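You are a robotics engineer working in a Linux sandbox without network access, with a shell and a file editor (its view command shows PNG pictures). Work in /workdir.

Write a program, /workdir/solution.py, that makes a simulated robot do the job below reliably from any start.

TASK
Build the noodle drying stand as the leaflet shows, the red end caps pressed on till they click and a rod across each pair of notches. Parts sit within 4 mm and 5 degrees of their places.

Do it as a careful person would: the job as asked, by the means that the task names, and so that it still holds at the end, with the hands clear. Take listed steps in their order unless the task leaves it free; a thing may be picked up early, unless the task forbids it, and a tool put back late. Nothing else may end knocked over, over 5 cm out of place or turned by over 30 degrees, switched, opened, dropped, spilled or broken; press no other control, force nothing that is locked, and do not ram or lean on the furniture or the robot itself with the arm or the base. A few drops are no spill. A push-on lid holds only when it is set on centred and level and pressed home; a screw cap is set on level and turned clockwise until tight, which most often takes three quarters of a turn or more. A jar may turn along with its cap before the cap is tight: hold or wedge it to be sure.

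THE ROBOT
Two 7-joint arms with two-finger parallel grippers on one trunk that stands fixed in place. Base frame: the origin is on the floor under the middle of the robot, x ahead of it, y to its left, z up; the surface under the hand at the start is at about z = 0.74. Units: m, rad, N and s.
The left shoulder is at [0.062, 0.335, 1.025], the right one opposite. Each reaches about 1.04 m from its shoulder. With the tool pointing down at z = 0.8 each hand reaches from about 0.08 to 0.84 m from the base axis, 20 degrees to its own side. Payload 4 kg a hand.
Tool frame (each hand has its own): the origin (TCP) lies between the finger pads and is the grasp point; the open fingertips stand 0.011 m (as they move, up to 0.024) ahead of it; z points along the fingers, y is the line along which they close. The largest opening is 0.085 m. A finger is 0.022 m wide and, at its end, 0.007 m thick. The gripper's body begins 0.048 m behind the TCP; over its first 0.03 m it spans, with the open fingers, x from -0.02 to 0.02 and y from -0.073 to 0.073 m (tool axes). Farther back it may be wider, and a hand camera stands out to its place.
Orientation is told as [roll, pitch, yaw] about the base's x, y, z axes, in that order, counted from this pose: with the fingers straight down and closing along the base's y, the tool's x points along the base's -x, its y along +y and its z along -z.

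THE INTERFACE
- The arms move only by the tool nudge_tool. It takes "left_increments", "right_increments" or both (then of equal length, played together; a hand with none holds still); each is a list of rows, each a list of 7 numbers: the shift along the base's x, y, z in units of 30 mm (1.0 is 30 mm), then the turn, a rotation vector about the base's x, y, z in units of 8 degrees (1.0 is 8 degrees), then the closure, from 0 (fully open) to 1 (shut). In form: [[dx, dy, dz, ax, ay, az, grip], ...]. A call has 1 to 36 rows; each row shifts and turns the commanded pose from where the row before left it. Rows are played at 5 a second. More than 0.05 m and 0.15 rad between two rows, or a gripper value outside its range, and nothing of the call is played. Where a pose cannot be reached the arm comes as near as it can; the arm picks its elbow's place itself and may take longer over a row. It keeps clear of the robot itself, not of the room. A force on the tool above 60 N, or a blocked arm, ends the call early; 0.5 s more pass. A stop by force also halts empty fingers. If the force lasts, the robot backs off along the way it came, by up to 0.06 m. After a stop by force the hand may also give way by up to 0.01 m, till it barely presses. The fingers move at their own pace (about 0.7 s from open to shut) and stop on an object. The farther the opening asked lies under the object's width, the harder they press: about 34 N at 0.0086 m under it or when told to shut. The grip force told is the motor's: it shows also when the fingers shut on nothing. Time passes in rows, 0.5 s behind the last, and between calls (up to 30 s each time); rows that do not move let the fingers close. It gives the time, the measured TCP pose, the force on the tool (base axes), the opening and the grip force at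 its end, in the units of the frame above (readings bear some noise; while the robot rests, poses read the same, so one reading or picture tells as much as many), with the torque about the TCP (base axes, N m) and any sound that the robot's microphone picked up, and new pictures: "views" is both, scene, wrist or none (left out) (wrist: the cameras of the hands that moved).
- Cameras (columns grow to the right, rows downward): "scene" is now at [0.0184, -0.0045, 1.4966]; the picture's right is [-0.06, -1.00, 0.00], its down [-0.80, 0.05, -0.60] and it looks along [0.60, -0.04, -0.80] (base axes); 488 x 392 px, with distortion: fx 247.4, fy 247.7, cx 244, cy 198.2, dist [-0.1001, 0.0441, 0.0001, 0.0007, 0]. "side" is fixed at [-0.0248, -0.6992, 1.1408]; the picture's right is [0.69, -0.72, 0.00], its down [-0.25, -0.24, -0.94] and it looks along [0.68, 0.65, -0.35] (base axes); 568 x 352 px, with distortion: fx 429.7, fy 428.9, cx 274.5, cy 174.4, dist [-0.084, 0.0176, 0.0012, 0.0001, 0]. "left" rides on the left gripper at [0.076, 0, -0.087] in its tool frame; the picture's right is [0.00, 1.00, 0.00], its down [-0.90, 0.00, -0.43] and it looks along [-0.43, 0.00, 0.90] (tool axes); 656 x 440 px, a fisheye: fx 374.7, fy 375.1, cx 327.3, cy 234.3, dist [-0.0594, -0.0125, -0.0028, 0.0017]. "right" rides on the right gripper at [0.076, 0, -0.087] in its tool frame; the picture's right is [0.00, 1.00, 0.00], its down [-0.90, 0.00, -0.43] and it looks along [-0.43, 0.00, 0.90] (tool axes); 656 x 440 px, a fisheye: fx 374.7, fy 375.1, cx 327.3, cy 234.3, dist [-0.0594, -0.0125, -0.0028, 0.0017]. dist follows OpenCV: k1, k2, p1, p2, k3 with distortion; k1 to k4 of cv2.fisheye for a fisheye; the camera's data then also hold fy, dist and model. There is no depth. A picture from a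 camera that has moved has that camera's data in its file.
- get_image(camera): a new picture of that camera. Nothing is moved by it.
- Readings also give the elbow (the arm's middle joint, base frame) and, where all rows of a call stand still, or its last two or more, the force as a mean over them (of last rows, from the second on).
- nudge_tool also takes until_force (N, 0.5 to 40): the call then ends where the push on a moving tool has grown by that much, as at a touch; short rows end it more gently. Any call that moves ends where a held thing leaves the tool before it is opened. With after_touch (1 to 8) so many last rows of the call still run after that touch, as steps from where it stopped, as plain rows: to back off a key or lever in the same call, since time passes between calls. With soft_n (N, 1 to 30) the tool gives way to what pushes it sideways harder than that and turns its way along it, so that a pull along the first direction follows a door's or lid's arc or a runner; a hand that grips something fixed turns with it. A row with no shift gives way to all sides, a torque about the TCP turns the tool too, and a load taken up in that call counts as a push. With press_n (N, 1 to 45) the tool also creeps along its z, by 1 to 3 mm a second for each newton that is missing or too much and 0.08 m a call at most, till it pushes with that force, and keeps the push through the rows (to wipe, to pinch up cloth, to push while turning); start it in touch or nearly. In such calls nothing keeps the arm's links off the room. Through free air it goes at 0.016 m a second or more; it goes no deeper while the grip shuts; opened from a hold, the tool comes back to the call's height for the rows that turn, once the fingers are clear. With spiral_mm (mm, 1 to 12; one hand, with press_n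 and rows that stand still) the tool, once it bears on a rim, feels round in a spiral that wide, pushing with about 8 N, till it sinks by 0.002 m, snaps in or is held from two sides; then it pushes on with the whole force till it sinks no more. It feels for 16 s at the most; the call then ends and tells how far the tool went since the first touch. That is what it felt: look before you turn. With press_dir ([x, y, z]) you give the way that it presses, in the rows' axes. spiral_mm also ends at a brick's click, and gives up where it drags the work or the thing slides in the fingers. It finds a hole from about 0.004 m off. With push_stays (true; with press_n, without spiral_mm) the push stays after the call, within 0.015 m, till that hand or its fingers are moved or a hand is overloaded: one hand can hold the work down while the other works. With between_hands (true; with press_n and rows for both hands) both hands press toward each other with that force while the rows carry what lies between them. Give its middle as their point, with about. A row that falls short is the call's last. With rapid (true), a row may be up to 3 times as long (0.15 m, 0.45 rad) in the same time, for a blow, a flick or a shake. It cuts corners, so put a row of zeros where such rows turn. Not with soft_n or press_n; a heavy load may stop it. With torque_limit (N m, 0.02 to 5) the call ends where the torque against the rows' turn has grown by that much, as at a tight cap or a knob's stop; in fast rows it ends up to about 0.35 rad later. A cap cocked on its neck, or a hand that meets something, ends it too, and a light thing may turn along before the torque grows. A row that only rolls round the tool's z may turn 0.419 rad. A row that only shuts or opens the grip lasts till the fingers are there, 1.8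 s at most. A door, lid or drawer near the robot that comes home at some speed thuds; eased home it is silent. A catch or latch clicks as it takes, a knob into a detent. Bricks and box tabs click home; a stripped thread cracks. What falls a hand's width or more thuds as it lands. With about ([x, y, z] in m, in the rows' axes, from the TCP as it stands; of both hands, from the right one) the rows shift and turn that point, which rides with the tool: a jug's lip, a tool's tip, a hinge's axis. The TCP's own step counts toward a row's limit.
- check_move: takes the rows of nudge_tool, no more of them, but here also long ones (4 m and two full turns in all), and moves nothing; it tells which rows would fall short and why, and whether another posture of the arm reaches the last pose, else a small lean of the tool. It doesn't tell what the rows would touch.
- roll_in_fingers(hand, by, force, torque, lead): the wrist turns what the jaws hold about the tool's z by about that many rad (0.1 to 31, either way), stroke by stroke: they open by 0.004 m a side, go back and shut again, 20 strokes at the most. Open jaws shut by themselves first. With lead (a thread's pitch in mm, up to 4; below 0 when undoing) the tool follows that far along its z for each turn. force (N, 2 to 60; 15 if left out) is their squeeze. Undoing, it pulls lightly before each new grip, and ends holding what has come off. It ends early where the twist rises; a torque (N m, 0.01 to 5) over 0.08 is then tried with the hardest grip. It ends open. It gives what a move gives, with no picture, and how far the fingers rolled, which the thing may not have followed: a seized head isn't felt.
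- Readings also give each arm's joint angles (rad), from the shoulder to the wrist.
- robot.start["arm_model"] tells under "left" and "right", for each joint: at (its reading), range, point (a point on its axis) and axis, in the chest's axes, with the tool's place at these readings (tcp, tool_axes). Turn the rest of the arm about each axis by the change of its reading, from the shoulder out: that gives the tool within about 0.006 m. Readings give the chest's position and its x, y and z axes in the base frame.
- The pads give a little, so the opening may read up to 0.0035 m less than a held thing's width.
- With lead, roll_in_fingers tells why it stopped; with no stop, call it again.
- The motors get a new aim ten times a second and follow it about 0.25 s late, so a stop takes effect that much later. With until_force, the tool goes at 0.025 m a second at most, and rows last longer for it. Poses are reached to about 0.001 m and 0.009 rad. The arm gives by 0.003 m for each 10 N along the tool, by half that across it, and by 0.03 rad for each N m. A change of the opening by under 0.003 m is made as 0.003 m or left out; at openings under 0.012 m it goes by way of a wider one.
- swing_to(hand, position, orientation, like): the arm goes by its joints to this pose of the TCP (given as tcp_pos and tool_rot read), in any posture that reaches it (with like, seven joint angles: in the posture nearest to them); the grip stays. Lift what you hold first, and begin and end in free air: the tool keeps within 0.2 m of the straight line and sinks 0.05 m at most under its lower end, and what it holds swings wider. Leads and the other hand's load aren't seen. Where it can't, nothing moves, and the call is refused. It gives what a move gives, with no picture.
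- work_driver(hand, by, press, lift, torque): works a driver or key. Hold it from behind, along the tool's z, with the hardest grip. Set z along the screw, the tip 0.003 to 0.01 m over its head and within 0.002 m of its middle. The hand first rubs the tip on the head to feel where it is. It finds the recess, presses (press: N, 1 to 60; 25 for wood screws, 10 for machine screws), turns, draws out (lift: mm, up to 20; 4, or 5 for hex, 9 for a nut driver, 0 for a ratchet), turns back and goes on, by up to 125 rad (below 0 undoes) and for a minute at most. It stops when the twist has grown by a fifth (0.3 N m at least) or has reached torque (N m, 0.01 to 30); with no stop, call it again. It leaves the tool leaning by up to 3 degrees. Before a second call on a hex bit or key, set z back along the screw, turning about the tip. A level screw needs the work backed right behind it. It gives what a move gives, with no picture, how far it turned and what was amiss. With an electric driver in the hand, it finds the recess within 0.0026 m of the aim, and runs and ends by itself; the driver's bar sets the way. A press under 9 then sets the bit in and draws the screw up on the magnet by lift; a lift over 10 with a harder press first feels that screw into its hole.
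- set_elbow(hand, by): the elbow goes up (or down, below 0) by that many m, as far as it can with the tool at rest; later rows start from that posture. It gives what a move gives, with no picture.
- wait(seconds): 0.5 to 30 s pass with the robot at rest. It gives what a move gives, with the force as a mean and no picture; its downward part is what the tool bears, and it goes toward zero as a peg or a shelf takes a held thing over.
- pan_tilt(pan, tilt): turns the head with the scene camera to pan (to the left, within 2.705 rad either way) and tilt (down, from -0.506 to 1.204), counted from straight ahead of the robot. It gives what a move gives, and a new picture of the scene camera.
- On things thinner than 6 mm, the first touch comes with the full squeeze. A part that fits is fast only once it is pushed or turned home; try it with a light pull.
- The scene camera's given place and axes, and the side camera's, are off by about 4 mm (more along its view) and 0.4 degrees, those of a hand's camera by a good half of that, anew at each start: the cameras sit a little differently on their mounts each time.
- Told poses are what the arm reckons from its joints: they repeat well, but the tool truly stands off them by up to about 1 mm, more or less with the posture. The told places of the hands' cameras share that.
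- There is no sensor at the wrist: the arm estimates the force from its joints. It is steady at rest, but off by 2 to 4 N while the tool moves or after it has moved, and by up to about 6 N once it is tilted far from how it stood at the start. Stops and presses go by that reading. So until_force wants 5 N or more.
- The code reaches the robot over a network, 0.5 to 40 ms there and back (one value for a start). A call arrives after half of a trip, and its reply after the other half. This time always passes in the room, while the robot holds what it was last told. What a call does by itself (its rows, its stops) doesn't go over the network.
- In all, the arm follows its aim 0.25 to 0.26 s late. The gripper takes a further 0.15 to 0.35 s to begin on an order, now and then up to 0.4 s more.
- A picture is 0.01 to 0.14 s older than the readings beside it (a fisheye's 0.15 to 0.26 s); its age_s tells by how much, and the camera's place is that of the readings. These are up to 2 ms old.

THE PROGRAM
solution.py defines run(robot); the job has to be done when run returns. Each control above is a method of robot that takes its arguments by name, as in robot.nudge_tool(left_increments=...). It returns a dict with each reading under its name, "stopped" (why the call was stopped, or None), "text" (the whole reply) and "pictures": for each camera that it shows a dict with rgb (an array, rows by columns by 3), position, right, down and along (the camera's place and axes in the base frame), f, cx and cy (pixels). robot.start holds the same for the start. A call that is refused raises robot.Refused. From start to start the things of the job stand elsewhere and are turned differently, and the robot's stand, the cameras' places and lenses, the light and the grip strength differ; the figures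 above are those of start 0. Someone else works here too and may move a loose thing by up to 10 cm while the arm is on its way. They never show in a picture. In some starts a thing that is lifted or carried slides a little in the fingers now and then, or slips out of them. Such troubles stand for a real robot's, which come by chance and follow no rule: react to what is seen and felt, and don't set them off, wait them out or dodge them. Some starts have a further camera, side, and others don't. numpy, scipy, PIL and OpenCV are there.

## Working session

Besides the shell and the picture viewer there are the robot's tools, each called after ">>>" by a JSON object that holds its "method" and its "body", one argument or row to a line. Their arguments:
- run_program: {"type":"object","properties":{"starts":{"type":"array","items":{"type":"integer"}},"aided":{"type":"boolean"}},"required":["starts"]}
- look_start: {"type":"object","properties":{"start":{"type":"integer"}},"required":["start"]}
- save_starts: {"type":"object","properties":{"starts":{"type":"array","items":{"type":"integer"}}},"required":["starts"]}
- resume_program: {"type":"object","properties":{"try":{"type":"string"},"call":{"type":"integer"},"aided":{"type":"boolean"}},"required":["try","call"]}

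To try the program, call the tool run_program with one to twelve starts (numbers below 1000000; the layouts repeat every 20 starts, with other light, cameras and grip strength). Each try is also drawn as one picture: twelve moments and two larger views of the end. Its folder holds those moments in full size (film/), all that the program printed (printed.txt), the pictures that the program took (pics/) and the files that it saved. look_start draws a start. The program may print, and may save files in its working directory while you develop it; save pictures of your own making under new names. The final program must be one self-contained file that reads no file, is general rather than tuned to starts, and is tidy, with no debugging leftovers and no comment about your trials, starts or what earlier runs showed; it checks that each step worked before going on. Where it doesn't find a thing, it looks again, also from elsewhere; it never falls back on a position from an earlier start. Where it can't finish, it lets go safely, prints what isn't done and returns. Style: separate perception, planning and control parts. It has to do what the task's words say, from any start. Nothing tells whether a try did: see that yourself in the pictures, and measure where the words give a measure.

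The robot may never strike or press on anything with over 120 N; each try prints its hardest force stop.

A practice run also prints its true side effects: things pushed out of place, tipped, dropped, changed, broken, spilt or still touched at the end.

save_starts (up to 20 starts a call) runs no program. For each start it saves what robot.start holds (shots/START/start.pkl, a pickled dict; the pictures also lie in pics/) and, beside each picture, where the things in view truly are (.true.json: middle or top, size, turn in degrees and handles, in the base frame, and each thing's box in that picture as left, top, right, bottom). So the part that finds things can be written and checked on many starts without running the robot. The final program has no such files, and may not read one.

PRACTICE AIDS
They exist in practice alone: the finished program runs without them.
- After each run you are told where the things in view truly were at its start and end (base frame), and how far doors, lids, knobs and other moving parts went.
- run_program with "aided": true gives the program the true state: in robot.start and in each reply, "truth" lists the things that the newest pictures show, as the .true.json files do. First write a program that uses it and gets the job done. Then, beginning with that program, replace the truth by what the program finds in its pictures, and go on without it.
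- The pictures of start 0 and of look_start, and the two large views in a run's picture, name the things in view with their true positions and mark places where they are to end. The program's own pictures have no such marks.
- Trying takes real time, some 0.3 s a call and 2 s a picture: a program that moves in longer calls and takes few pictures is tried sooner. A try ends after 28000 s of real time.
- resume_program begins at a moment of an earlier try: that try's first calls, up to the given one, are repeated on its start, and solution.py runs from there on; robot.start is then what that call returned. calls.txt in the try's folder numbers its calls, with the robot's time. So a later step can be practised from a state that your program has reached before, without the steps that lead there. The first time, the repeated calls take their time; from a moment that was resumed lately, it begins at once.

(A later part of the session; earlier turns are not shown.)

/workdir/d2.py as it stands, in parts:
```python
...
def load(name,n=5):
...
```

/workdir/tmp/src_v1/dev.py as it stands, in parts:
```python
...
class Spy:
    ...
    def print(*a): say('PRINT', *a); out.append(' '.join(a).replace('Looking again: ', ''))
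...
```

```bash
cd /workdir; sed -n 441,879p src/2_perception.py
```

```text
    for view in views:
        colours, shown = colour_map(view, points)
        slopes = np.dstack(np.gradient(np.log(colours.sum(-1) + 30)))
        total, count = total + shown[..., None] * slopes, count + shown[..., None]
    return (total / np.maximum(count, 2)).astype(np.float32)


def find_base(view):
    """The base's rough pose: the oblong of its size that is warmest in colour against its border."""
    plan = Plan((0.52, 0), 0.6, 0.004)
    top = NOMINAL_TABLE + BASE_SIZE[2]
    colours, shown = colour_map(view, plan.points(top))
    warmth = (colours[..., 0] - colours[..., 2]) * shown
    candidates = []
    for angle in np.radians(np.arange(-90, 90, 3)):
        image = plan.turned(warmth, angle)
        score = 2 * plan.mean(image, *BASE_SIZE[:2]) - plan.mean(image, *BASE_SIZE[:2] + 0.04)
        row, column = np.unravel_index(score.argmax(), score.shape)
        place = plan.place(row, column, top - BASE_SIZE[2] / 2, angle)
        candidates.append((score.max(), Pose(place, turn(angle * UP))))
    return max(candidates, key=lambda c: c[0])[1]


def find_leaflet(views, base):
    """The leaflet behind the base, from the line along which its white foot meets the table."""
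    plan, table = Plan(base.p, 0.5, 0.004), base.p[2] - BASE_SIZE[2] / 2
    white = share(views, plan.points(table), "white")
    ahead = np.arctan2(base.R[1, 0], base.R[0, 0])
    candidates = []
    for angle in ahead + np.radians(np.arange(-20, 21)):
        strips = plan.mean(plan.turned(white, angle), 0.008, LEAFLET_WIDTH)
        score = np.roll(strips, -2, 1) - np.roll(strips, 2, 1)
        row, column = np.unravel_index(score.argmax(), score.shape)
        candidates.append((score.max(), Pose(plan.place(row, column, table, angle), turn(angle * UP))))
    strength, pose = max(candidates, key=lambda c: c[0])
    if strength < 0.3:
        return None
    return fit_body(Body("leaflet", pose), views, (), LYING_FLAT, reaches=(10, 6, 4, 2)).body


def guess_standing_posts(views, plan, table):
    """Where a post may stand: at every height, brown between two edges as far apart as its own."""
    feet = plan.points(table)
    likely = share(views, feet + 0.14 * UP, "brown") > 0.2
    feet = feet[likely][:30000, None]
    total = count = 0
    for view, z in itertools.product(views if len(feet) else (), np.linspace(0.04, 0.14, 5)):
        aside = POST_RADIUS * unit(np.cross(UP, feet - view.pose.p))
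        pixels = [view.project(feet + z * UP + s * aside) for s in (0, 1, -1)]
        flanks = np.minimum(*(view.sample(p, view.materials["edge"]) for p in pixels[1:]))
        shown = view.shows(pixels[0])
        total, count = total + shown * flanks * view.sample(pixels[0], view.materials["brown"]), count + shown
    score = np.zeros(likely.shape, np.float32)
    score.flat[np.flatnonzero(likely)[:30000]] = total / np.maximum(count, 10)
    for _, row, column in plan.peaks(score, 0.02, 0.08, 8):
        yield Pose(plan.place(row, column, table + POST_LENGTH / 2))


def guess_level_rails(views, plan, level):
    """Where a rail may lie on a level: between two straight edges as long and as far apart as its own."""
    z, shift = level + RAIL_HEIGHT / 2, int(round(RAIL_WIDTH / 2 / plan.step))
    slopes, colour = shading_slopes(views, plan.points(level + RAIL_HEIGHT)), share(views, plan.points(z), "brown")
    best, best_angle = np.zeros((2, plan.size, plan.size), np.float32)
    for angle in np.radians(np.arange(0, 180, 2)):
        across = plan.turned(slopes[..., 0] * np.cos(angle) - slopes[..., 1] * np.sin(angle), angle)
        edges = np.abs(plan.mean(across, RAIL_LENGTH, 0.004))
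        inside = ramp(plan.mean(plan.turned(colour, angle), RAIL_LENGTH, 0.006), 0.3, 1)
        score = plan.turned(inside * np.minimum(np.roll(edges, shift, 0), np.roll(edges, -shift, 0)), -angle)
        best_angle[score > best] = angle
        best = np.maximum(best, score)
    peaks = plan.peaks(best, 0.008, 0.008, 200)
    poses = [Pose(plan.place(row, column, z), axes_along(heading(best_angle[row, column]))) for _, row, column in peaks]
    return distinct(poses, 0.015)[:8]


def distinct(poses, spacing):
    """Of the poses of long parts, those that do not repeat the line of an earlier one."""
    kept = []
    for pose in poses:
        stretch = pose.map(np.outer(both(0.1), UP))
        if all(np.abs(other.unmap(stretch) * (1, 1, 0.05)).max() > spacing for other in kept):
            kept.append(pose)
    return kept


def guess_caps(views, plan, table, blockers):
    """Groups of poses at which a cap may be, the likeliest first: one group for each red spot."""
    for z in table + CAP_RADIUS + np.array(CAP_LEVELS):
        red = share(views, plan.points(z), "red", blockers)
        score = plan.mean(red, 0.018, 0.018) - plan.mean(red, 0.06, 0.06)
        for _, row, column in plan.peaks(score, 0.014, 0.2, 8):
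            place = plan.place(row, column, z)
            yield [Pose(place)] + [Pose(place, axes_along(heading(a))) for a in np.arange(6) * np.pi / 6]


class Flanks:
    """The straight edges in some views that may bound a long part of a kind, and bound no known one.

    Each has its view, its eye, its two rays, and the plane (normal, offset) in which the part's axis then lies.
    """

    def __init__(self, kind, views, known):
        tips = [piece.pose.map(np.outer(both(LENGTH[kind]), UP))
                for body in known for piece in body.pieces() if piece.kind == kind]
        rows = []
        for i, view in enumerate(views):
            rays = np.vstack([view.segments, view.segments[:, ::-1]])
            normals = unit(np.cross(rays[:, 0], rays[:, 1]))
            along = np.linspace(0.1, 0.9, 5)[:, None]
            inside = view.project(view.pose.p + rays[:, :1] * along + rays[:, 1:] * (1 - along)
                                  + 0.009 * normals[:, None])
            colour = (view.sample(inside, view.materials[MATERIAL[kind]]) * view.shows(inside)).mean(1)
            steep = np.abs(normals[:, 2])
            radii = THICKNESS[kind] / 2 * (0.95 * (steep + np.sqrt(1 - steep ** 2)) if kind == "rail" else steep ** 0)
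            keep = colour > 0.4
            for ends in tips:
                keep &= np.abs((ends - view.pose.p) @ normals.T - radii).max(0) > 0.0025
            rows += [(i, view.pose.p, *row) for row in zip(rays[keep], normals[keep], radii[keep])]
        self.views, self.eyes, self.rays, self.normals, self.radii = map(np.array, zip(*rows, (0, UP, (X, X), UP, 0)))
        self.offsets = (self.normals * self.eyes).sum(1) + self.radii

    def crossings(self, seed):
        """For each flank, the two ends of the stretch of axis that it has in common with the seed flank."""
        start = self.eyes[seed] + self.radii[seed] * self.normals[seed]
        depths = (self.offsets - self.normals @ start)[:, None] / (self.normals @ self.rays[seed].T + 1e-9)
        return start + depths[..., None] * self.rays[seed]

    def spans(self, chosen, middles, axes):
        """From where to where the chosen flanks run along each line (or along their own one)."""
        rays, away = self.rays[chosen], (self.eyes[chosen] - middles)[..., None, :]
        slant = (rays * axes[..., None, :]).sum(-1)
        return ((away * axes[..., None, :]).sum(-1) - slant * (away * rays).sum(-1)) / (1 - slant ** 2 + 1e-9)


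def trace_stick(kind, flanks, seed, table):
    """The line that most flanks bear out along with the seed flank: (score, pose of the barrel, those flanks)."""
    length, ends = BARREL[kind], flanks.crossings(seed)
    middles, axes = ends.mean(1), unit(ends[:, 1] - ends[:, 0])
    spans = flanks.spans(slice(None), middles, axes)
    near = np.flatnonzero((np.abs(ends[..., 2] - table - 0.11) < 0.11).all(1) & (np.abs(spans) < length).all(1)
                          & (np.linalg.norm(ends[:, 1] - ends[:, 0], axis=1) < length + 0.01)
                          & (flanks.views != flanks.views[seed]))
    if not len(near):
        return 0, None, near
    middles, axes = middles[near, None], axes[near, None]
    near = np.r_[near, np.flatnonzero((flanks.views == flanks.views[seed])
                                      & (np.abs(flanks.normals @ flanks.normals[seed]) > 0.98))]
    spans = flanks.spans(near, middles, axes)
    misses = ((flanks.normals[near] * middles).sum(-1) - flanks.offsets[near])[..., None] \
        + spans * (flanks.normals[near] * axes).sum(-1)[..., None]
    agree = (np.abs(misses).max(-1) < THICKNESS[kind] / 8) & (np.abs(spans) < length).all(-1)
    lengths, sides = np.ptp(spans, axis=-1) * agree, spans[..., 0] < spans[..., 1]
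    best = np.sqrt(((lengths * sides).sum(1) + 0.01) * ((lengths * ~sides).sum(1) + 0.01)).argmax()
    ticks = np.arange(-length, length, 0.004)
    cover = np.zeros((flanks.views.max() + 1, 2, len(ticks)))
    for flank, span, side in itertools.compress(zip(near, np.sort(spans[best]), sides[best]), agree[best]):
        cover[flanks.views[flank], int(side), (ticks > span[0]) & (ticks < span[1])] = 1
    profile = (cover.min(1) + 0.25 * cover.max(1)).sum(0)
    window = np.convolve(profile, np.ones(int(length / 0.004)) / (length / 0.004), "same")
    middle = ticks[window > 0.98 * window.max()].mean() if window.any() else 0
    return window.max(), Pose(middles[best, 0] + middle * axes[best, 0], axes_along(axes[best, 0])), near[agree[best]]


def trace_sticks(kind, views, table, known):
    """Where the barrel of a long part may be, however it lies or leans: the likeliest first."""
    flanks = Flanks(kind, views, known)
    angles = np.linalg.norm(flanks.rays[:, 0] - flanks.rays[:, 1], axis=1)
    traces, spent = [], angles < 0.1
    for seed in np.argsort(-angles):
        if not spent[seed]:
            traces.append(trace_stick(kind, flanks, seed, table))
            spent[traces[-1][2]] |= traces[-1][0] > 0.4 * len(views)
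    traces.sort(key=lambda trace: -trace[0])
    return distinct([pose for score, pose, _ in traces if score > 0.5 + 0.02 * len(views)], 0.004)


def guesses(kind, views, plan, table, known):
    """Groups of poses at which a part may be, the likeliest first: one group for each place.

    The known bodies, the stand first, may grow in number meanwhile.
    """
    if kind == "cap":
        yield from guess_caps(views, plan, table, solids_of(known))
        return
    if kind == "post":
        yield from ([pose] for pose in guess_standing_posts(views, plan, table))
    turns = {"rod": [0 * X], "post": [0 * X, np.pi * X], "rail": np.outer(np.arange(4), np.pi / 2 * UP)}[kind]
    ways = [Pose().spun(way) @ Pose((LENGTH[kind] - BARREL[kind]) / 2 * UP) for way in turns]
    for level in (table, table + BASE_SIZE[2]) if kind == "rail" else ():
        yield from ([pose @ way for way in ways] for pose in guess_level_rails(views, plan, level))
    count = None
    while count != len(known):
        count = len(known)
        for pose in trace_sticks(kind, views, table, known):
            standing = kind == "post" and abs(pose.axis[2]) > 0.99
            yield [Pose((*pose.p[:2], table + POST_LENGTH / 2))] if standing else [pose @ way for way in ways]
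    yield from ([known[0].pose @ seat] for seat in SEATS[kind])


def spine(body):
    return body.pose.map(np.outer(np.linspace(-0.4, 0.4, 9) * LENGTH[body.kind], UP))


def is_upright(part):
    return abs(part.pose.axis[2]) > 0.85


def overlap(part, other):
    return np.percentile(other.distance(spine(part)), 30) < THICKNESS[part.kind] / 2 - 0.003


def has_its_colour(body, views, blockers):
    return share(views, spine(body)[None], MATERIAL[body.kind], blockers).mean() > 0.35


def settle(part, views, others, table):
    """A found part, put straight where it very nearly stands or lies flat, and a cap the right way round."""
    kind, pose = part.kind, part.pose
    leeway = {"cap": 0.7, "post": 0.04}.get(kind, 0.03)
    upright = np.hypot(*pose.axis[:2]) < leeway
    if not upright and abs(pose.axis[2]) > 1.03 * leeway:
        return part
    axis = unit(pose.axis * ((0, 0, 1) if upright else (1, 1, 0)))
    ways = [axes_along(axis) @ turn(quarter * np.pi / 2 * UP) for quarter in range(4)]
    axes = max(ways, key=lambda R: R[:, 0] @ pose.R[:, 0])
    if kind == "rail" and axes[:, 0] @ pose.R[:, 0] < 0.97:
        return part
    half = np.ptp(part_points(kind) @ axes[2]) / 2
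    heights = table + half + np.array([0, BASE_SIZE[2]])
    z = next((z for z in heights if abs(z - pose.p[2]) < (0.01 if kind == "cap" else 0.004)), pose.p[2])
    ways = [Pose((*pose.p[:2], z), axes).spun(flip * X) for flip in (0, np.pi)[:1 + (kind == "cap")]]
    parts = [fit_body(part.at(way), views, others, LYING_FLAT * (1, 1, 0.1, 0.01, 0.01, 2)).body for way in ways]
    return max(parts, key=lambda cap: hollowness(cap, views, others)) if kind == "cap" else parts[0]


def hollowness(cap, views, others):
    """How much the end that should be open looks it: below zero if plain, zero if not in sight."""
    face = cap.pose @ Pose(-CAP_LENGTH / 2 * UP)
    rings = np.array([ring_edge(face, radius, 12)[:, :3] for radius in (0.0025, 0.0075)])
    ratios = []
    for view in views:
        colours, shown = colour_map(view, rings)
        if unit(face.p - view.pose.p) @ face.axis > 0.25 and shown.all() and not view.hidden(rings[0], others, 0).any():
            ratios.append(np.divide(*colours[..., 0].mean(1)))
    return 0.8 - np.median(ratios) if ratios else 0.0


def could_be_there(part, table, known):
    """Whether a part is not in the table, in a known body or behind the leaflet."""
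    for body in known:
        inside = body.pose.unmap(part.pose.p)
        behind = inside[0] > inside[2] * np.tan(LEAFLET_LEAN) - 0.005 and abs(inside[1]) < LEAFLET_WIDTH / 2
        if overlap(part, body) or body.kind == "leaflet" and behind:
            return False
    return spine(part)[2:-2, 2].min() > table + THICKNESS[part.kind] / 2 - 0.005


def examine(trials, views, table, known):
    """The best fit that starts from one of some trial bodies at one place, or None if there is no good one."""
    kind, solids = trials[0].kind, solids_of(known)
    if not could_be_there(trials[0], table - 0.01, known) or not has_its_colour(trials[0], views, solids):
        return None
    views = [view for view in views if view.shows(view.project(spine(trials[0])[None])).mean() > 0.3]
    if len(views) < 2:
        return None
    fits = [fit_body(trial, views, solids, LYING_ANYHOW) for trial in trials]
    if kind == "rail" or kind != "cap" and not is_upright(trials[0]) and max(fit.sides for fit in fits) > 0.45:
        fits += [fit_body(scan(trial, views, solids), views, solids, LYING_ANYHOW) for trial in trials]
    fit = most_convincing([fit for fit in fits if could_be_there(fit.body, table, known)])
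    return fit if fit and fit.good and has_its_colour(fit.body, views, solids) else None


def find_parts(kind, wanted, views, plan, table, known, phantoms):
    """Up to so many parts of a kind, other than the known bodies, and whether all of them are sure.

    Doubtful ones count only if no sure ones do, and last of all those that a close look has not borne out.
    """
    bodies, doubtful = list(known), []

    def take(fit):
        if len(bodies) < len(known) + wanted and could_be_there(fit.body, table, bodies):
            bodies.append(settle(fit.body, views, solids_of(bodies), table))

    for poses in guesses(kind, views, plan, table, bodies) if wanted else ():
        fit = examine([Body(kind, pose) for pose in poses], views, table, bodies)
        if fit:
            merit = fit.support - 0.1 * sum(overlap(fit.body, other) for other in phantoms if other.kind == kind)
            if merit > SURE_FIT - 0.1 * is_upright(fit.body):
                take(fit)
            else:
                doubtful.append((merit, fit))
        if len(bodies) == len(known) + wanted:
            break
    sure = len(bodies) == len(known) + wanted
    for _, fit in sorted(doubtful, key=lambda pair: -pair[0]):
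        take(fit)
    return bodies[len(known):], sure


def find_clutter(views, plan, table, known):
    """Points in the low things on the table that are none of the known bodies."""
    standing = cv2.morphologyEx((share(views, plan.points(table + 0.004), "thing") > 0.75).astype(np.uint8),
                                cv2.MORPH_OPEN, np.ones((2, 2), np.uint8)) > 0
    points = plan.points(table + 0.004)[standing]
    for body in known:
        near = np.min([body.distance(points + z * UP) for z in (0, 0.012)], axis=0)
        points = points[near > 0.005]
    layers = [points]
    while len(points) and len(layers) < 8:
        points = points + 0.004 * UP
        points = points[share(views, points[:, None], "thing")[:, 0] > 0.95]
        layers.append(points)
    return np.vstack(layers)


def calibrate(views, base):
    """The mounting error of the views' camera and the base's pose, from views of the base.

    Besides these, each view gets a small error of its own, for the arm's posture.
    """
    loose = LYING_FLAT + [0.01, 0.01, 0.005, 0, 0, 0]
    leeway = np.r_[MOUNT_ERROR, 0.02, 0.02, TABLE_ERROR, 1e-5, 1e-5, 0.1, np.tile(ARM_ERROR, len(views))]
    x = np.zeros(len(leeway))
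    for view in views:
        view.remount(x[:6])
    fits = [fit_body(Body("base", base), [view], (), loose, reaches=(12, 8, 6, 4, 2)) for view in views]
    used = [(view, fit.pose) for view, fit in zip(views, fits) if fit.sides > 0.8 and fit.count > 60]
    if len(used) < 5:
        return None
    views, poses = zip(*used)
    base = Pose((*base.p[:2], NOMINAL_TABLE + BASE_SIZE[2] / 2), base.R)
    for attempt in range(4):
        if attempt == 2 and abs(x[8]) < 0.005:
            leeway[8] = TABLE_AS_TOLD
        common = Pose(base.p + x[6:9], turn(x[9:12]) @ base.R)
        slopes, offsets = [], []
        for i, (view, pose) in enumerate(zip(views, poses)):
            m, mine = Matches(view, Body("base", pose), (), 2.0), slice(12 + 6 * i, 18 + 6 * i)
            rows = np.zeros((len(m.points), len(x)))
            rows[:, :6], rows[:, 6:12] = -m.slopes(view.pose), m.slopes(Pose(common.p))
            rows[:, mine] = m.slopes(Pose(view.tool.p))
            lead = np.r_[pose.p - common.p, turn_vector(pose.R @ common.R.T)]
            slopes.append(rows)
            offsets.append(m.offsets + rows[:, 6:12] @ lead - rows[:, mine] @ x[mine])
        x = x + robust_step(np.vstack(slopes), np.concatenate(offsets), x, leeway, 20.0)
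        common = Pose(base.p + x[6:9], turn(x[9:12]) @ base.R)
        poses = [fit_body(Body("base", common), [view.remount(x[:6])], reaches=(4, 2)).pose for view in views]
    return x[:6], common


def fit_load(load, view):
    """The held part's fit in the room's frame. It may have slid or swung between the pads."""
    def fit(poses, leeway):
        bodies = [load.at(view.tool @ pose) for pose in poses]
        return most_convincing([fit_body(body, [view], (), leeway, view.tool.R, (8, 6, 4, 2)) for body in bodies])

    best, slid = fit([load.pose], AS_GRASPED), fit([load.pose], SLID)
    if not best.good:
        steps, grip = (0, 0.007, -0.007, 0.014, -0.014), 0.012 * UP
        slid = fit([Pose(grip + (x, 0, z), turn(swing * Y)) @ load.pose.shifted(-grip)
                    for x, z, swing in itertools.product(steps, steps, (0, 0.12, -0.12, 0.25, -0.25))], SLID)
    return slid if slid.support > best.support + 0.08 else best


def misfit(part, wanted):
    """How far and by what angle a part is off the wanted one."""
    along = part.pose.axis @ wanted.pose.axis
    angle = np.arccos(np.clip(abs(along) if part.kind in ("rail", "rod") else along, -1, 1))
    return np.array([np.linalg.norm(part.pose.p - wanted.pose.p), angle])


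class Bench:
    """What is known of the table and of the things on it."""

    def __init__(self, base):
        self.table = base.p[2] - BASE_SIZE[2] / 2
        self.stand, self.leaflet, self.loose = Body("base", base), None, []
        self.clutter, self.area = np.zeros((0, 3)), None
        self.phantoms = []          # parts that a close look did not find where they were thought to be

    def bodies(self, but=None):
        return [body for body in [self.stand, self.leaflet, *self.loose] if body and body is not but]

    def is_in_the_way(self, part):
        """Whether a loose part lies on the base or right beside it."""
        return (np.abs(self.stand.pose.unmap(spine(part))[:, :2]) < BASE_SIZE[:2] / 2 + 0.01).all(1).any()

    def floor_under(self, part):
        on_base = (np.abs(self.stand.pose.unmap(part.pose.p)[:2]) < BASE_SIZE[:2] / 2).all()
        return self.table + BASE_SIZE[2] * on_base

    def lacking(self, kind):
        """How many parts of a kind are neither in the stand nor found."""
        return (len(SEATS[kind]) - sum(seat[0] == kind for seat in self.stand.filled)
                - sum(part.kind == kind for part in self.loose))

    def refit_stand(self, views, others=(), search=False):
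        """Bring the stand's pose up to date, and tell whether it was seen."""
        others = [*others, *solids_of(self.bodies(self.stand))]
        fit = fit_body(self.stand, views, others)
        for view in views if search else ():
            if fit.sides < 0.6:
                rough = find_base(view)
                rough = max((rough, rough.spun(np.pi * UP)), key=lambda pose: pose.R[:, 0] @ self.stand.pose.R[:, 0])
                fit = fit_body(self.stand.at(Pose([*rough.p[:2], self.stand.pose.p[2]], rough.R)), views, (),
                               LYING_FLAT, reaches=(12, 8, 6, 4, 2))
        if fit.sides >= 0.6:
            self.stand = fit.body
        return fit.sides >= 0.6

    def check_seat(self, seat, views):
        """Mark a seat as filled or empty where the pictures show it clearly, and tell whether it is filled."""
        wanted, rest = self.stand.seated(seat), self.stand.without(seat)
        fit = fit_body(wanted, views, rest.solids(), SEATED)
        trust = 1.4 if seat in self.stand.filled and len(views) > 1 else 1
        in_place = (misfit(fit.body, wanted) / trust < SEAT_TOLERANCE[seat[0]]).all()
        if fit.good and in_place:
            self.stand = self.stand.including(seat)
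        elif fit.good or fit.count > 20 and (fit.sides < 0.4 or seat[0] == "rod" and fit.ends < 0.3):
            self.stand = rest
        return seat in self.stand.filled

    def survey(self, views):
        """Find everything anew, and tell whether all parts were found for sure."""
        self.loose, all_sure = [], True
        if not self.refit_stand(views, search=True):
            return False
        for seat in ORDER:
            self.check_seat(seat, views)
        self.leaflet = find_leaflet(views, self.stand.pose) or self.leaflet
        plan = Plan(self.stand.pose.p + 0.05 * Y, 0.55, 0.002)
        for kind in ("rail", "rod", "cap", "post"):
            parts, sure = find_parts(kind, self.lacking(kind), views, plan, self.table, self.bodies(), self.phantoms)
            self.loose, all_sure = self.loose + parts, all_sure and sure
        self.clutter = find_clutter(views, Plan(plan.centre, 0.6, 0.003), self.table, self.bodies())
        if self.area is None:
            parts = [self.stand, *self.loose]
            self.area = Delaunay(np.vstack([part.pose.map(part_points(part.kind))[::7, :2] for part in parts]))
        return all_sure
```

```bash
cd /workdir; cat src/dev.py src/x_drop.py; cat t7.py; cat d2.py; cat par.sh; cat ed.py; cat show.py
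```

```text
# ======================= DEV WRAPPER (not part of the final program) =======================
import pickle, time, traceback, sys, io, contextlib
LOG, TXT = [], []
class D: truth = {}; t = 0; tag = ''; job = None; n = 0; calls = 0
KIND = {'noodle rod': 'rod', 'notched rail': 'rail', 'post': 'post', 'red end cap': 'cap', 'wooden base': 'base'}
def say(*a): TXT.append('%6.1f c%d ' % (D.t, D.calls) + ' '.join(str(np.round(x, 3).tolist()) if isinstance(x, np.ndarray) else str(x) for x in a))
def mm(v): return np.round(np.asarray(v) * 1e3, 1).tolist()
def terr(b):
    c = [t for t in D.truth.get('now', []) if KIND.get(t['name']) == b.kind]
    if not c: return ''
    t = min(c, key=lambda t: np.linalg.norm(b.pose.p - t['centre']))
    return 'terr %s tilt %s' % (mm(b.pose.p - t['centre']), t['tilt'])
class Spy:
    def __init__(s, r): s.r = r; s.start = r.start; s.Refused = r.Refused
    def __getattr__(s, n):
        def f(**k):
            o = getattr(s.r, n)(**k); D.calls += 1; D.t = o.get('time_s', D.t)
            if o.get('truth'): D.truth['now'] = o['truth']
            x = [l[:150] for l in o['text'].split('\n') if l.startswith('heard') or 'out of reach' in l or 'fell short' in l]
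            if n == 'nudge_tool':
                h = 'left' if 'left_increments' in k else 'right'
                if x or o['stopped'] or 'until_force' in k or 'press_n' in k: say('   ', h, len(k[h + '_increments']), o[h + '_tcp_pos'], 'F', o[h + '_force'], 'w', o[h + '_grip_width'], (o['stopped'] or '')[:70], x or '')
            elif n != 'get_image': say('   ', n, x or '')
            if n in ('get_image', 'pan_tilt'): D.pic = dict(list(o['pictures'].values())[0])
            return o
        return f
def after(owner, name, post=None, pre=None):
    get = (lambda: owner[name]) if isinstance(owner, dict) else (lambda: getattr(owner, name))
    old = get()
    def new(*a, **k):
        if pre: pre(*a, **k)
        t = time.process_time(); r = old(*a, **k)
        if post: post(r, time.process_time() - t, *a, **k)
        return r
    owner.__setitem__(name, new) if isinstance(owner, dict) else setattr(owner, name, new)
def _look(v, dt, arm):
    d = D.pic; d['rgb'] = cv2.imencode('.jpg', d['rgb'], [1, 95])[1]; b = D.job.bench
    pk = lambda x: x and (x.kind, x.pose.p, x.pose.R, x.filled)
    v.idx = len(LOG)
    LOG.append(dict(t='pic', tag=D.tag, cam=arm.hand, pic=d, pose=(v.tool.p, v.tool.R), w=v.opening, truth=D.truth.get('now'), mount=arm.mount, colour=arm.table_colour,
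                    load=pk(arm.load), bodies=[pk(x) for x in b.bodies()], table=b.table, q=arm.posture.joints, views=None))
    say('  look', v.idx, D.tag, arm.hand)
after(Arm, 'look', _look)
def tag(t):
    def f(*a, **k): D.tag = t
    return f
def tl(T): l, y = lean_and_yaw(T.R); return 'at %s lean %s yaw %.1f' % (np.round(T.p, 3).tolist(), np.round(l[:2], 2).tolist(), y)
after(Job, 'take_views', pre=tag('survey'))
after(Job, 'pick', pre=lambda s, arm, part, stop: (tag('pick ' + part.kind)(), say('PICK', arm.hand, part.kind, part.pose.p, part.pose.axis, tl(stop.tool), 'out', stop.way_out, 'q', np.round(arm.posture.joints, 1))))
after(Job, 'choose', lambda r, dt, *a: say('  choose %.1fs' % dt))
after(Job, 'line_up', lambda r, dt, s, arm, seat, stop: say('  lined up', tl(r.tool)), lambda s, arm, seat, stop: tag('hover %s%d' % seat)())
after(Job, 'lower', lambda r, dt, s, arm, stop, off: (say('  lower', r, 'off', mm(arm.tool.p - stop.tool.p)), tag('done')()))
after(Job, 'learn_camera', lambda r, dt, s, arm: say('CAM', mm(arm.mount), terr(s.bench.stand)))
after(Job, 'press_home', pre=lambda s, seat: say('PRESS', seat))
after(Job, 'drag', lambda r, dt, *a: say('DRAGGED', r))
after(Job, 'set_down', pre=lambda s, arm, g: say('SETDOWN', len(g)))
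def _load(f, dt, load, v):
    p = v.tool.inverse() @ f.pose
    say('  load %.2f %.2f n%d' % (f.sides, f.ends, f.count), mm(p.p - load.pose.p), 'rot %.1f' % np.degrees(turn_vector(p.R @ load.pose.R.T)[1]), terr(f.body), '%.1fs' % dt)
after(globals(), 'fit_load', _load)
def _fit(f, dt, body, views, *a, **k):
    who = sys._getframe(2).f_code.co_name
    if who in ('pick', 'check_seat', 'refit_stand') and (len(views) == 1 or f.sides > 0.5 or who == 'refit_stand'):
        say('  %s %s %.2f %.2f n%d' % (who, body.kind, f.sides, f.ends, f.count), mm(f.pose.p - body.pose.p), 'rot %.1f' % np.degrees(pose_gaps(f.pose, body.pose)[1]), terr(f.body) if len(views) == 1 else '')
after(globals(), 'fit_body', _fit)
def _survey(r, dt, b, views):
    say('SURVEY %.1fs' % dt, [v.idx for v in views], 'filled', len(b.stand.filled), 'lacking', [b.lacking(k) for k in SEATS], [(p.kind, np.round(p.pose.p, 3).tolist(), round(float(p.pose.axis[2]), 1)) for p in b.loose if p.kind == (D.job.open_seats() or [[0]])[0][0]])
after(Bench, 'survey', _survey)
after(Job, '__init__', lambda r, dt, s, robot: setattr(D, 'job', s))
_run = run
def run(robot):
    global print
    real = print; out = []
    def print(*a): say('PRINT', *a); out.append(' '.join(a).replace('Looking again: ', ''))
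    t = time.process_time()
    try: _run(Spy(robot))
    except Exception: TXT.append(traceback.format_exc()); out.append(traceback.format_exc()[-500:])
    finally:
        pickle.dump(LOG, open('log.pkl', 'wb')); open('full.txt', 'w').write('\n'.join(TXT))
    real(' | '.join(out)[-700:], 'cpu %.0f' % (time.process_time() - t), 'pics', len(LOG))

# ---- practice only: drop parts on the way and photograph where they land ----
def drop_on_the_way(job, arm, seat, rng):
    stop = job.plan_release(arm, seat, False)
    way = route(arm.posture, stop.tool.shifted((SINKING[seat[0]] + HOVER) * UP), job.space(), arm.opening, arm.load)
    k = int(rng.uniform(0, 1) * len(way)); kind = arm.load.kind
    poses = [arm.tool] + way + way[-1:] * 3
    rows = [[*map(float, pose_error(a, b) / np.repeat((SHIFT_UNIT, TURN_UNIT), 3)), 1.0 if i < k - 3 else 1 - (THICKNESS[kind] + 0.008) / FULL_OPENING] for i, (a, b) in enumerate(zip(poses, poses[1:]))][:k + 3]
    arm.load = None; arm.opening = THICKNESS[kind] + 0.008
    for i in range(0, len(rows), 36): arm.reading = arm.robot.nudge_tool(**{arm.hand + '_increments': rows[i:i + 36]})
    say('DROP', kind, k, len(way), arm.tool.p); arm.rest(1.5); arm.shift(0.06 * UP)
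def _run(robot):
    job = Job(robot); job.take_stock(False)
    rng = np.random.default_rng(int(abs(robot.start['left_tcp_pos'][2]) * 1e4))
    stage = STAGES[int(rng.integers(len(STAGES)))]; say('STAGE', stage); n = 0
    def photo():
        job.keep_high = True; V = []
        for arm in sorted(job.arms, key=lambda arm: arm is not job.active): V += job.take_views(arm, SURVEY_VIEWS + SEARCH_VIEWS)
        job.keep_high = False; say('PHOTO', [v.idx for v in V])
    for i, seat in enumerate(ORDER):
        try:
            if i < stage: job.fill(seat); continue
            if seat[0] == 'rod' and stage < 6 and seat[1] > 2: continue
            goals = [(0, pose) for pose in alike(job.bench.stand.seated(seat))]
            choice = job.choose([p for p in job.bench.loose if p.kind == seat[0]], lambda part: goals)
            if not choice: continue
            job.pick(*choice); drop_on_the_way(job, choice[0], seat, rng); n += 1
            if n % 4 == 0: photo()
        except Mishap as m:
            print(str(m))
            try: job.free_hands()
            except Mishap: pass
    if n % 4: photo()
STAGES = [0, 0, 2, 4, 6, 6]
exec(open('pt.py').read())
from tools_util import load
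def tl(T): l, y = lean_and_yaw(T.R); return '%s lean %s yaw %.1f' % (np.round(T.p, 3).tolist(), np.round(l[:2], 2).tolist(), y)
class R: pass
def put(a,P):
    a.reading=dict(a.reading); a.reading[a.hand+'_tcp_pos']=P.tool.p; a.reading[a.hand+'_tool_rot']=Rotation.from_matrix(P.tool.R@FINGERS_DOWN).as_euler('xyz'); a.reading[a.hand+'_joint angles']=P.joints
def mv(self,poses):
    s,q=self.chain.follow(self.posture.joints,poses); put(self,Posture(self.chain,poses[-1],q)); mv.top=max(p.p[2] for p in poses); mv.s=s
Arm.move=mv
def unw(a): put(a,Posture(a.chain,a.home,a.chain.follow(np.array(PARKED_JOINTS),[a.home]*5)[1]))
Arm.unwind=unw
def mkjob(r):
    L,o=setup(f'runs/012_start{r}'); V=o['left'][0]+o['right'][0]; V=[V[i] for i in (5,6,7,8,9,15,16,17,18,19) if i<len(V)]
    rb=R(); rb.start=load(r); J=Job(rb); J.bench=Bench(o['right'][1]); J.bench.survey(V); J.keep_high=False
    for a in J.arms: unw(a)
    return J
if __name__=='__main__':
  for r in map(int,sys.argv[1:]):
    J=mkjob(r); print(r,[J.bench.lacking(k) for k in SEATS],J.bench.stand.filled,np.round(J.arms[0].posture.joints,1))
    for seat in ORDER:
        t=time.time(); goals=[(0,p) for p in alike(J.bench.stand.seated(seat))]; c=J.choose([p for p in J.bench.loose if p.kind==seat[0]],lambda p:goals); dt=time.time()-t
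        if not c: print(seat,'NONE'); break
        a,part,stop=c; cr=J.space(part).crowding(stop.tool,stop.shifts(),THICKNESS[part.kind]+FINGER_PLAY); a.opening=THICKNESS[part.kind]+FINGER_PLAY
        J.travel(a,stop.entry); a.go(stop.tool); J.bench.loose.remove(part); a.load=in_hand(part,a.tool); a.opening=0; a.shift(first_lift(part)+stop.way_out*0.3)
        t=time.time(); rel=J.plan_release(a,seat,False); J.travel(a,rel.tool.shifted((SINKING[seat[0]]+HOVER)*UP))
        print(seat[0],a.hand[0],'%.1fs'%dt,tl(stop.tool),'c%.1f+%.1f'%(stop.cost,cr),'->',tl(rel.tool),'top %.2f s%.1f %.1fs'%(mv.top,mv.s,time.time()-t))
        a.go(rel.tool); a.load=None; a.opening=0.03; a.go(rel.entry); J.bench.stand=J.bench.stand.including(seat)
# finder test on photo sets: d2.py N_PER_ARM [set names]
exec(open('d1.py').read().split("if __name__")[0])
import pickle,os
def allsets():
    if not os.path.exists('tmp/sets'):
        os.makedirs('tmp/sets')
    return sorted(os.path.basename(f)[:-4] for f in glob.glob('tmp/sets/*.pkl'))
def store(name,P,L):
    out=[]
    for l in P:
        src=next(m for m in L if m['cam']==l['cam'] and m['colour'] is not None); l=dict(l); l['mount'],l['colour']=src['mount'],src['colour']
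        l['pic']=dict(l['pic']); l['pic']['rgb']=cv2.imencode('.png',l['pic']['rgb'])[1]; out.append(l)
    pickle.dump(out,open('tmp/sets/%s.pkl'%name,'wb'))
def load(name,n=5):
    P=pickle.load(open('tmp/sets/%s.pkl'%name,'rb'))
    T={}
    for l in P:
        for t in l['truth'] or []:
            if t['name'] in KIND and t['name']!='wooden base' and not any(KIND[t['name']]==KIND[u['name']] and np.linalg.norm(np.subtract(t['centre'],u['centre']))<0.004 for u in T.values()): T[len(T)]=t
    S=[l for h in SIDE for l in [l for l in P if l['cam']==h][:n]]
    for l in S: l['pic']['rgb']=cv2.imdecode(l['pic']['rgb'],1)
    V=[logview(l) for l in S]; s=unpk(P[-1]['bodies'][0]); B=Bench(s.pose); B.stand=s; B.table=P[-1]['table']
    return B,V,list(T.values())
def report(B,T):
    got=[p for p in B.loose+B.stand.pieces()[1:]]; s=''; used=set()
    for t in T:
        k=KIND[t['name']]; c=[(np.linalg.norm(p.pose.p-t['centre']),i) for i,p in enumerate(got) if p.kind==k]
        d,i=min(c+[(9,-1)])
        if d>0.012: s+=' MISS %s%s t%d'%(k,np.round(t['centre'],3).tolist(),t['tilt']); continue
        used.add(i); p=got[i]; up=p.pose.R[2,0] if k=='rail' else p.pose.axis[2]; tilt=np.degrees(np.arccos(np.clip(up,-1,1)))
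        dt=abs(tilt-t['tilt']) if k!='rod' else abs(min(tilt,180-tilt)-min(t['tilt'],180-t['tilt']))
        if i<len(B.loose) and (d>0.0035 or dt>8) or d>0.006: s+=' off %s%s %.1fmm t%d/%d'%(k,np.round(t['centre'],3).tolist(),d*1e3,tilt,t['tilt'])
    for i,p in enumerate(got):
        if i not in used and not (p.kind=='cap' and sum(KIND[t['name']]=='cap' for t in T)<4): s+=' FALSE %s%s'%(p.kind,np.round(p.pose.p,3).tolist())
    return 'filled %d lack %s'%(len(B.stand.filled),[B.lacking(k) for k in SEATS])+s
if __name__=='__main__':
    for name in sys.argv[2:] or allsets():
        B,V,T=load(name,int(sys.argv[1])); t=time.time(); ok=B.survey(V); print(name,"" if ok else "UNSURE",'%.0fs'%(time.time()-t),report(B,T),flush=True)
#!/bin/bash
# par.sh script arg names...: run in two halves
s=$1; a=$2; shift; shift; n=("$@"); [ ${#n[@]} = 0 ] && n=($(ls tmp/sets | sed 's/.pkl//'))
A=(); B=(); for i in ${!n[@]}; do (( i%2 )) && B+=(${n[$i]}) || A+=(${n[$i]}); done
export OMP_NUM_THREADS=1 OPENBLAS_NUM_THREADS=1
timeout 570 python $s $a ${A[@]} > tmp/o1.txt 2>&1 & timeout 570 python $s $a ${B[@]} > tmp/o2.txt 2>&1; wait; sort -s -k1,1 tmp/o1.txt tmp/o2.txt | cut -c1-${W:-300}
class Ed:
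    def __init__(s,f): s.f=f; s.p=open(f).read()
    def rep(s,a,b):
        assert s.p.count(a)==1,(s.p.count(a),a)
        s.p=s.p.replace(a,b); return s
    def between(s,a,b,new):
        assert s.p.count(a)==1,(s.p.count(a),a)
        i=s.p.index(a); j=s.p.index(b,i) if b else len(s.p); s.p=s.p[:i]+new+s.p[j:]; return s
    def save(s): open(s.f,'w').write(s.p)
import sys,pickle,cv2,numpy as np
def pics(run):
    L=[l for l in pickle.load(open(run+'/log.pkl','rb')) if l.get('t','pic')=='pic']
    for l in L:
        if l['pic']['rgb'].ndim<3: l['pic']['rgb']=cv2.imdecode(l['pic']['rgb'],1)
    return L
def montage(ims,cols=3,out='tmp/a.png'):
    ims=list(ims)
    while len(ims)%cols: ims.append(0*ims[0])
    cv2.imwrite(out,np.vstack([np.hstack(ims[i:i+cols]) for i in range(0,len(ims),cols)]))
if __name__=='__main__':
    L=pics(sys.argv[1])
    if len(sys.argv)==2:
        print(' | '.join(f"{i} {l['tag']}" for i,l in enumerate(L))); sys.exit()
    ims=[]
    for i in map(int,sys.argv[2:]):
        im=cv2.resize(L[i]['pic']['rgb'][...,::-1],(656,440)); cv2.putText(im,f"{i} {L[i]['tag']}",(5,18),0,0.6,(0,255,255),1); ims.append(im)
    montage(ims)
```

```bash
cd /workdir; cat pt.py | head -60; cat d1.py | head -40; ls runs | tail -30; python - <<'E'
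import pickle,cv2,numpy as np
P=pickle.load(open('tmp/sets/n103_4.pkl','rb'))
print(len(P),[ (t['name'],np.round(t['centre'],3).tolist(),t['tilt']) for t in P[-1]['truth']][:20])
ims=[cv2.imdecode(P[i]['pic']['rgb'],1)[...,::-1] for i in (1,3,6,8)]
cv2.imwrite('tmp/a.png',np.vstack([np.hstack(ims[:2]),np.hstack(ims[2:])]))
E
```

```text
import sys,time,importlib.util
import glob
exec(''.join(open(f).read() for f in sorted(glob.glob('src/[1-5]_*.py'))))
from show import pics,montage
def mkview(l):
    tool=Pose(*l['pose'])
    if l['cam'] not in SIDE: return View(l['pic'])
    return View(l['pic'],tool,l['w'])
def draw(v,bodies,others=(),sc=1,mask=True):
    im=np.clip(v.rgb,0,255).astype(np.uint8)[...,::-1].copy()
    if mask: im[v.unblocked<0.5]+=np.uint8([40,0,0])
    im=cv2.resize(im,None,fx=sc,fy=sc,interpolation=cv2.INTER_CUBIC)
    for b in bodies:
        m=Matches(v,b,[s for o in bodies if o is not b for s in o.solids()]+list(others),2.0)
        for p,ok in zip(v.project(m.points),m.found&(np.abs(m.offsets)<1.3)):
            cv2.circle(im,tuple(np.round(((p+0.5)*sc-0.5)*16).astype(int)),12,(0,255,0) if ok else (255,0,255),-1,cv2.LINE_AA,4)
    return im

def setup(r):
    L=pics(r); out={}
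    for h in SIDE:
        V=[mkview(l) for l in L if l['cam']==h]
        b=fit_body(Body('base',find_base(V[0])),V[:1],(),LYING_FLAT,reaches=(12,8,6,4,2)).pose
        x,f=calibrate(V,b)
        for v in V: v.remount(x)
        c=table_colour(V,f)
        for v in V: v.materials=materials(v.rgb,c)
        out[h]=(V,f,c,x)
    return L,out

KIND={'noodle rod':'rod','notched rail':'rail','post':'post','red end cap':'cap','wooden base':'base'}
def tbody(t):
    k=KIND[t['name']]; y=np.radians(t['yaw'])
    if k=='base': R=turn((y+np.pi/2)*UP)
    elif k=='rail': R=axes_along(heading(y))
    elif t['tilt']>45: R=axes_along(heading(y+np.pi/2))
    else: R=np.eye(3)
    return Body(k,Pose(t['centre'],R))
def truths(L):
    T={}
    for l in L:
        for t in l['truth'] or []:
            if t['name'] in KIND: T[(t['name'],tuple(np.round(t['centre'],2)))]=t
    return [tbody(t) for t in T.values()]
mm=lambda v:np.round(np.asarray(v)*1e3,1).tolist()

def unpk(x): return x and Body(x[0],Pose(x[1],x[2]),x[3])
def logview(l):
    v=mkview(l).remount(l['mount'])
    if l['colour'] is not None: v.materials=materials(v.rgb,l['colour'])
    return v
def crop(v,bodies,centre,half=70,sc=4,others=()):
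    im=draw(v,bodies,others,sc=sc,mask=False); c=v.project(np.asarray(centre)); 
    return cv2.getRectSubPix(im,(2*half*sc,2*half*sc),tuple(float(x) for x in c*sc))
exec(open('pt.py').read())
import re
def photos(r):
    L=pics(r); out=[]
    for line in open(r+'/full.txt'):
        if 'PHOTO' in line: out.append([L[i] for i in eval(re.search(r'\[[\d, ]+\]',line).group())])
    return out
if __name__=='__main__':
    ims=[]
    for r in sorted(glob.glob('runs/017_start*')):
        P=photos(r)[-1]
        l=next(l for l in P if l['cam']=='left')
        l=[l for l in P if l['cam']=='left'][2]
        im=l['pic']['rgb'][...,::-1].copy(); cv2.putText(im,r[-3:],(5,18),0,0.6,(0,255,255),1); ims.append(cv2.resize(im,(656,440)))
    montage(ims[:6],3)
011_start11
011_start15
011_start2
011_start6
011_start8
012_start11
012_start15
012_start2
012_start6
012_start8
013_start6
013_start8
014_start6
015_start100
015_start101
015_start102
015_start103
015_start104
015_start105
015_start107
015_start109
016_start201
017_start300
017_start302
017_start304
017_start306
017_start309
017_start311
017_start313
017_start317
24 [('wooden base', [0.482, -0.115, 0.755], 0), ('post', [0.55, -0.233, 0.836], 0), ('post', [0.534, 0.01, 0.836], 0), ('post', [0.414, 0.003, 0.836], 0), ('post', [0.43, -0.24, 0.836], 0), ('notched rail', [0.542, -0.111, 0.905], 0), ('notched rail', [0.422, -0.119, 0.905], 0), ('noodle rod', [0.479, -0.061, 0.913], 90), ('noodle rod', [0.48, -0.097, 0.913], 90), ('noodle rod', [0.483, -0.132, 0.913], 90), ('noodle rod', [0.487, -0.169, 0.913], 90), ('noodle rod', [0.487, -0.204, 0.913], 90), ('noodle rod', [0.363, 0.373, 0.746], 90), ('red end cap', [0.534, 0.01, 0.926], 0), ('red end cap', [0.414, 0.003, 0.926], 0), ('red end cap', [0.55, -0.232, 0.926], 0)]
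```

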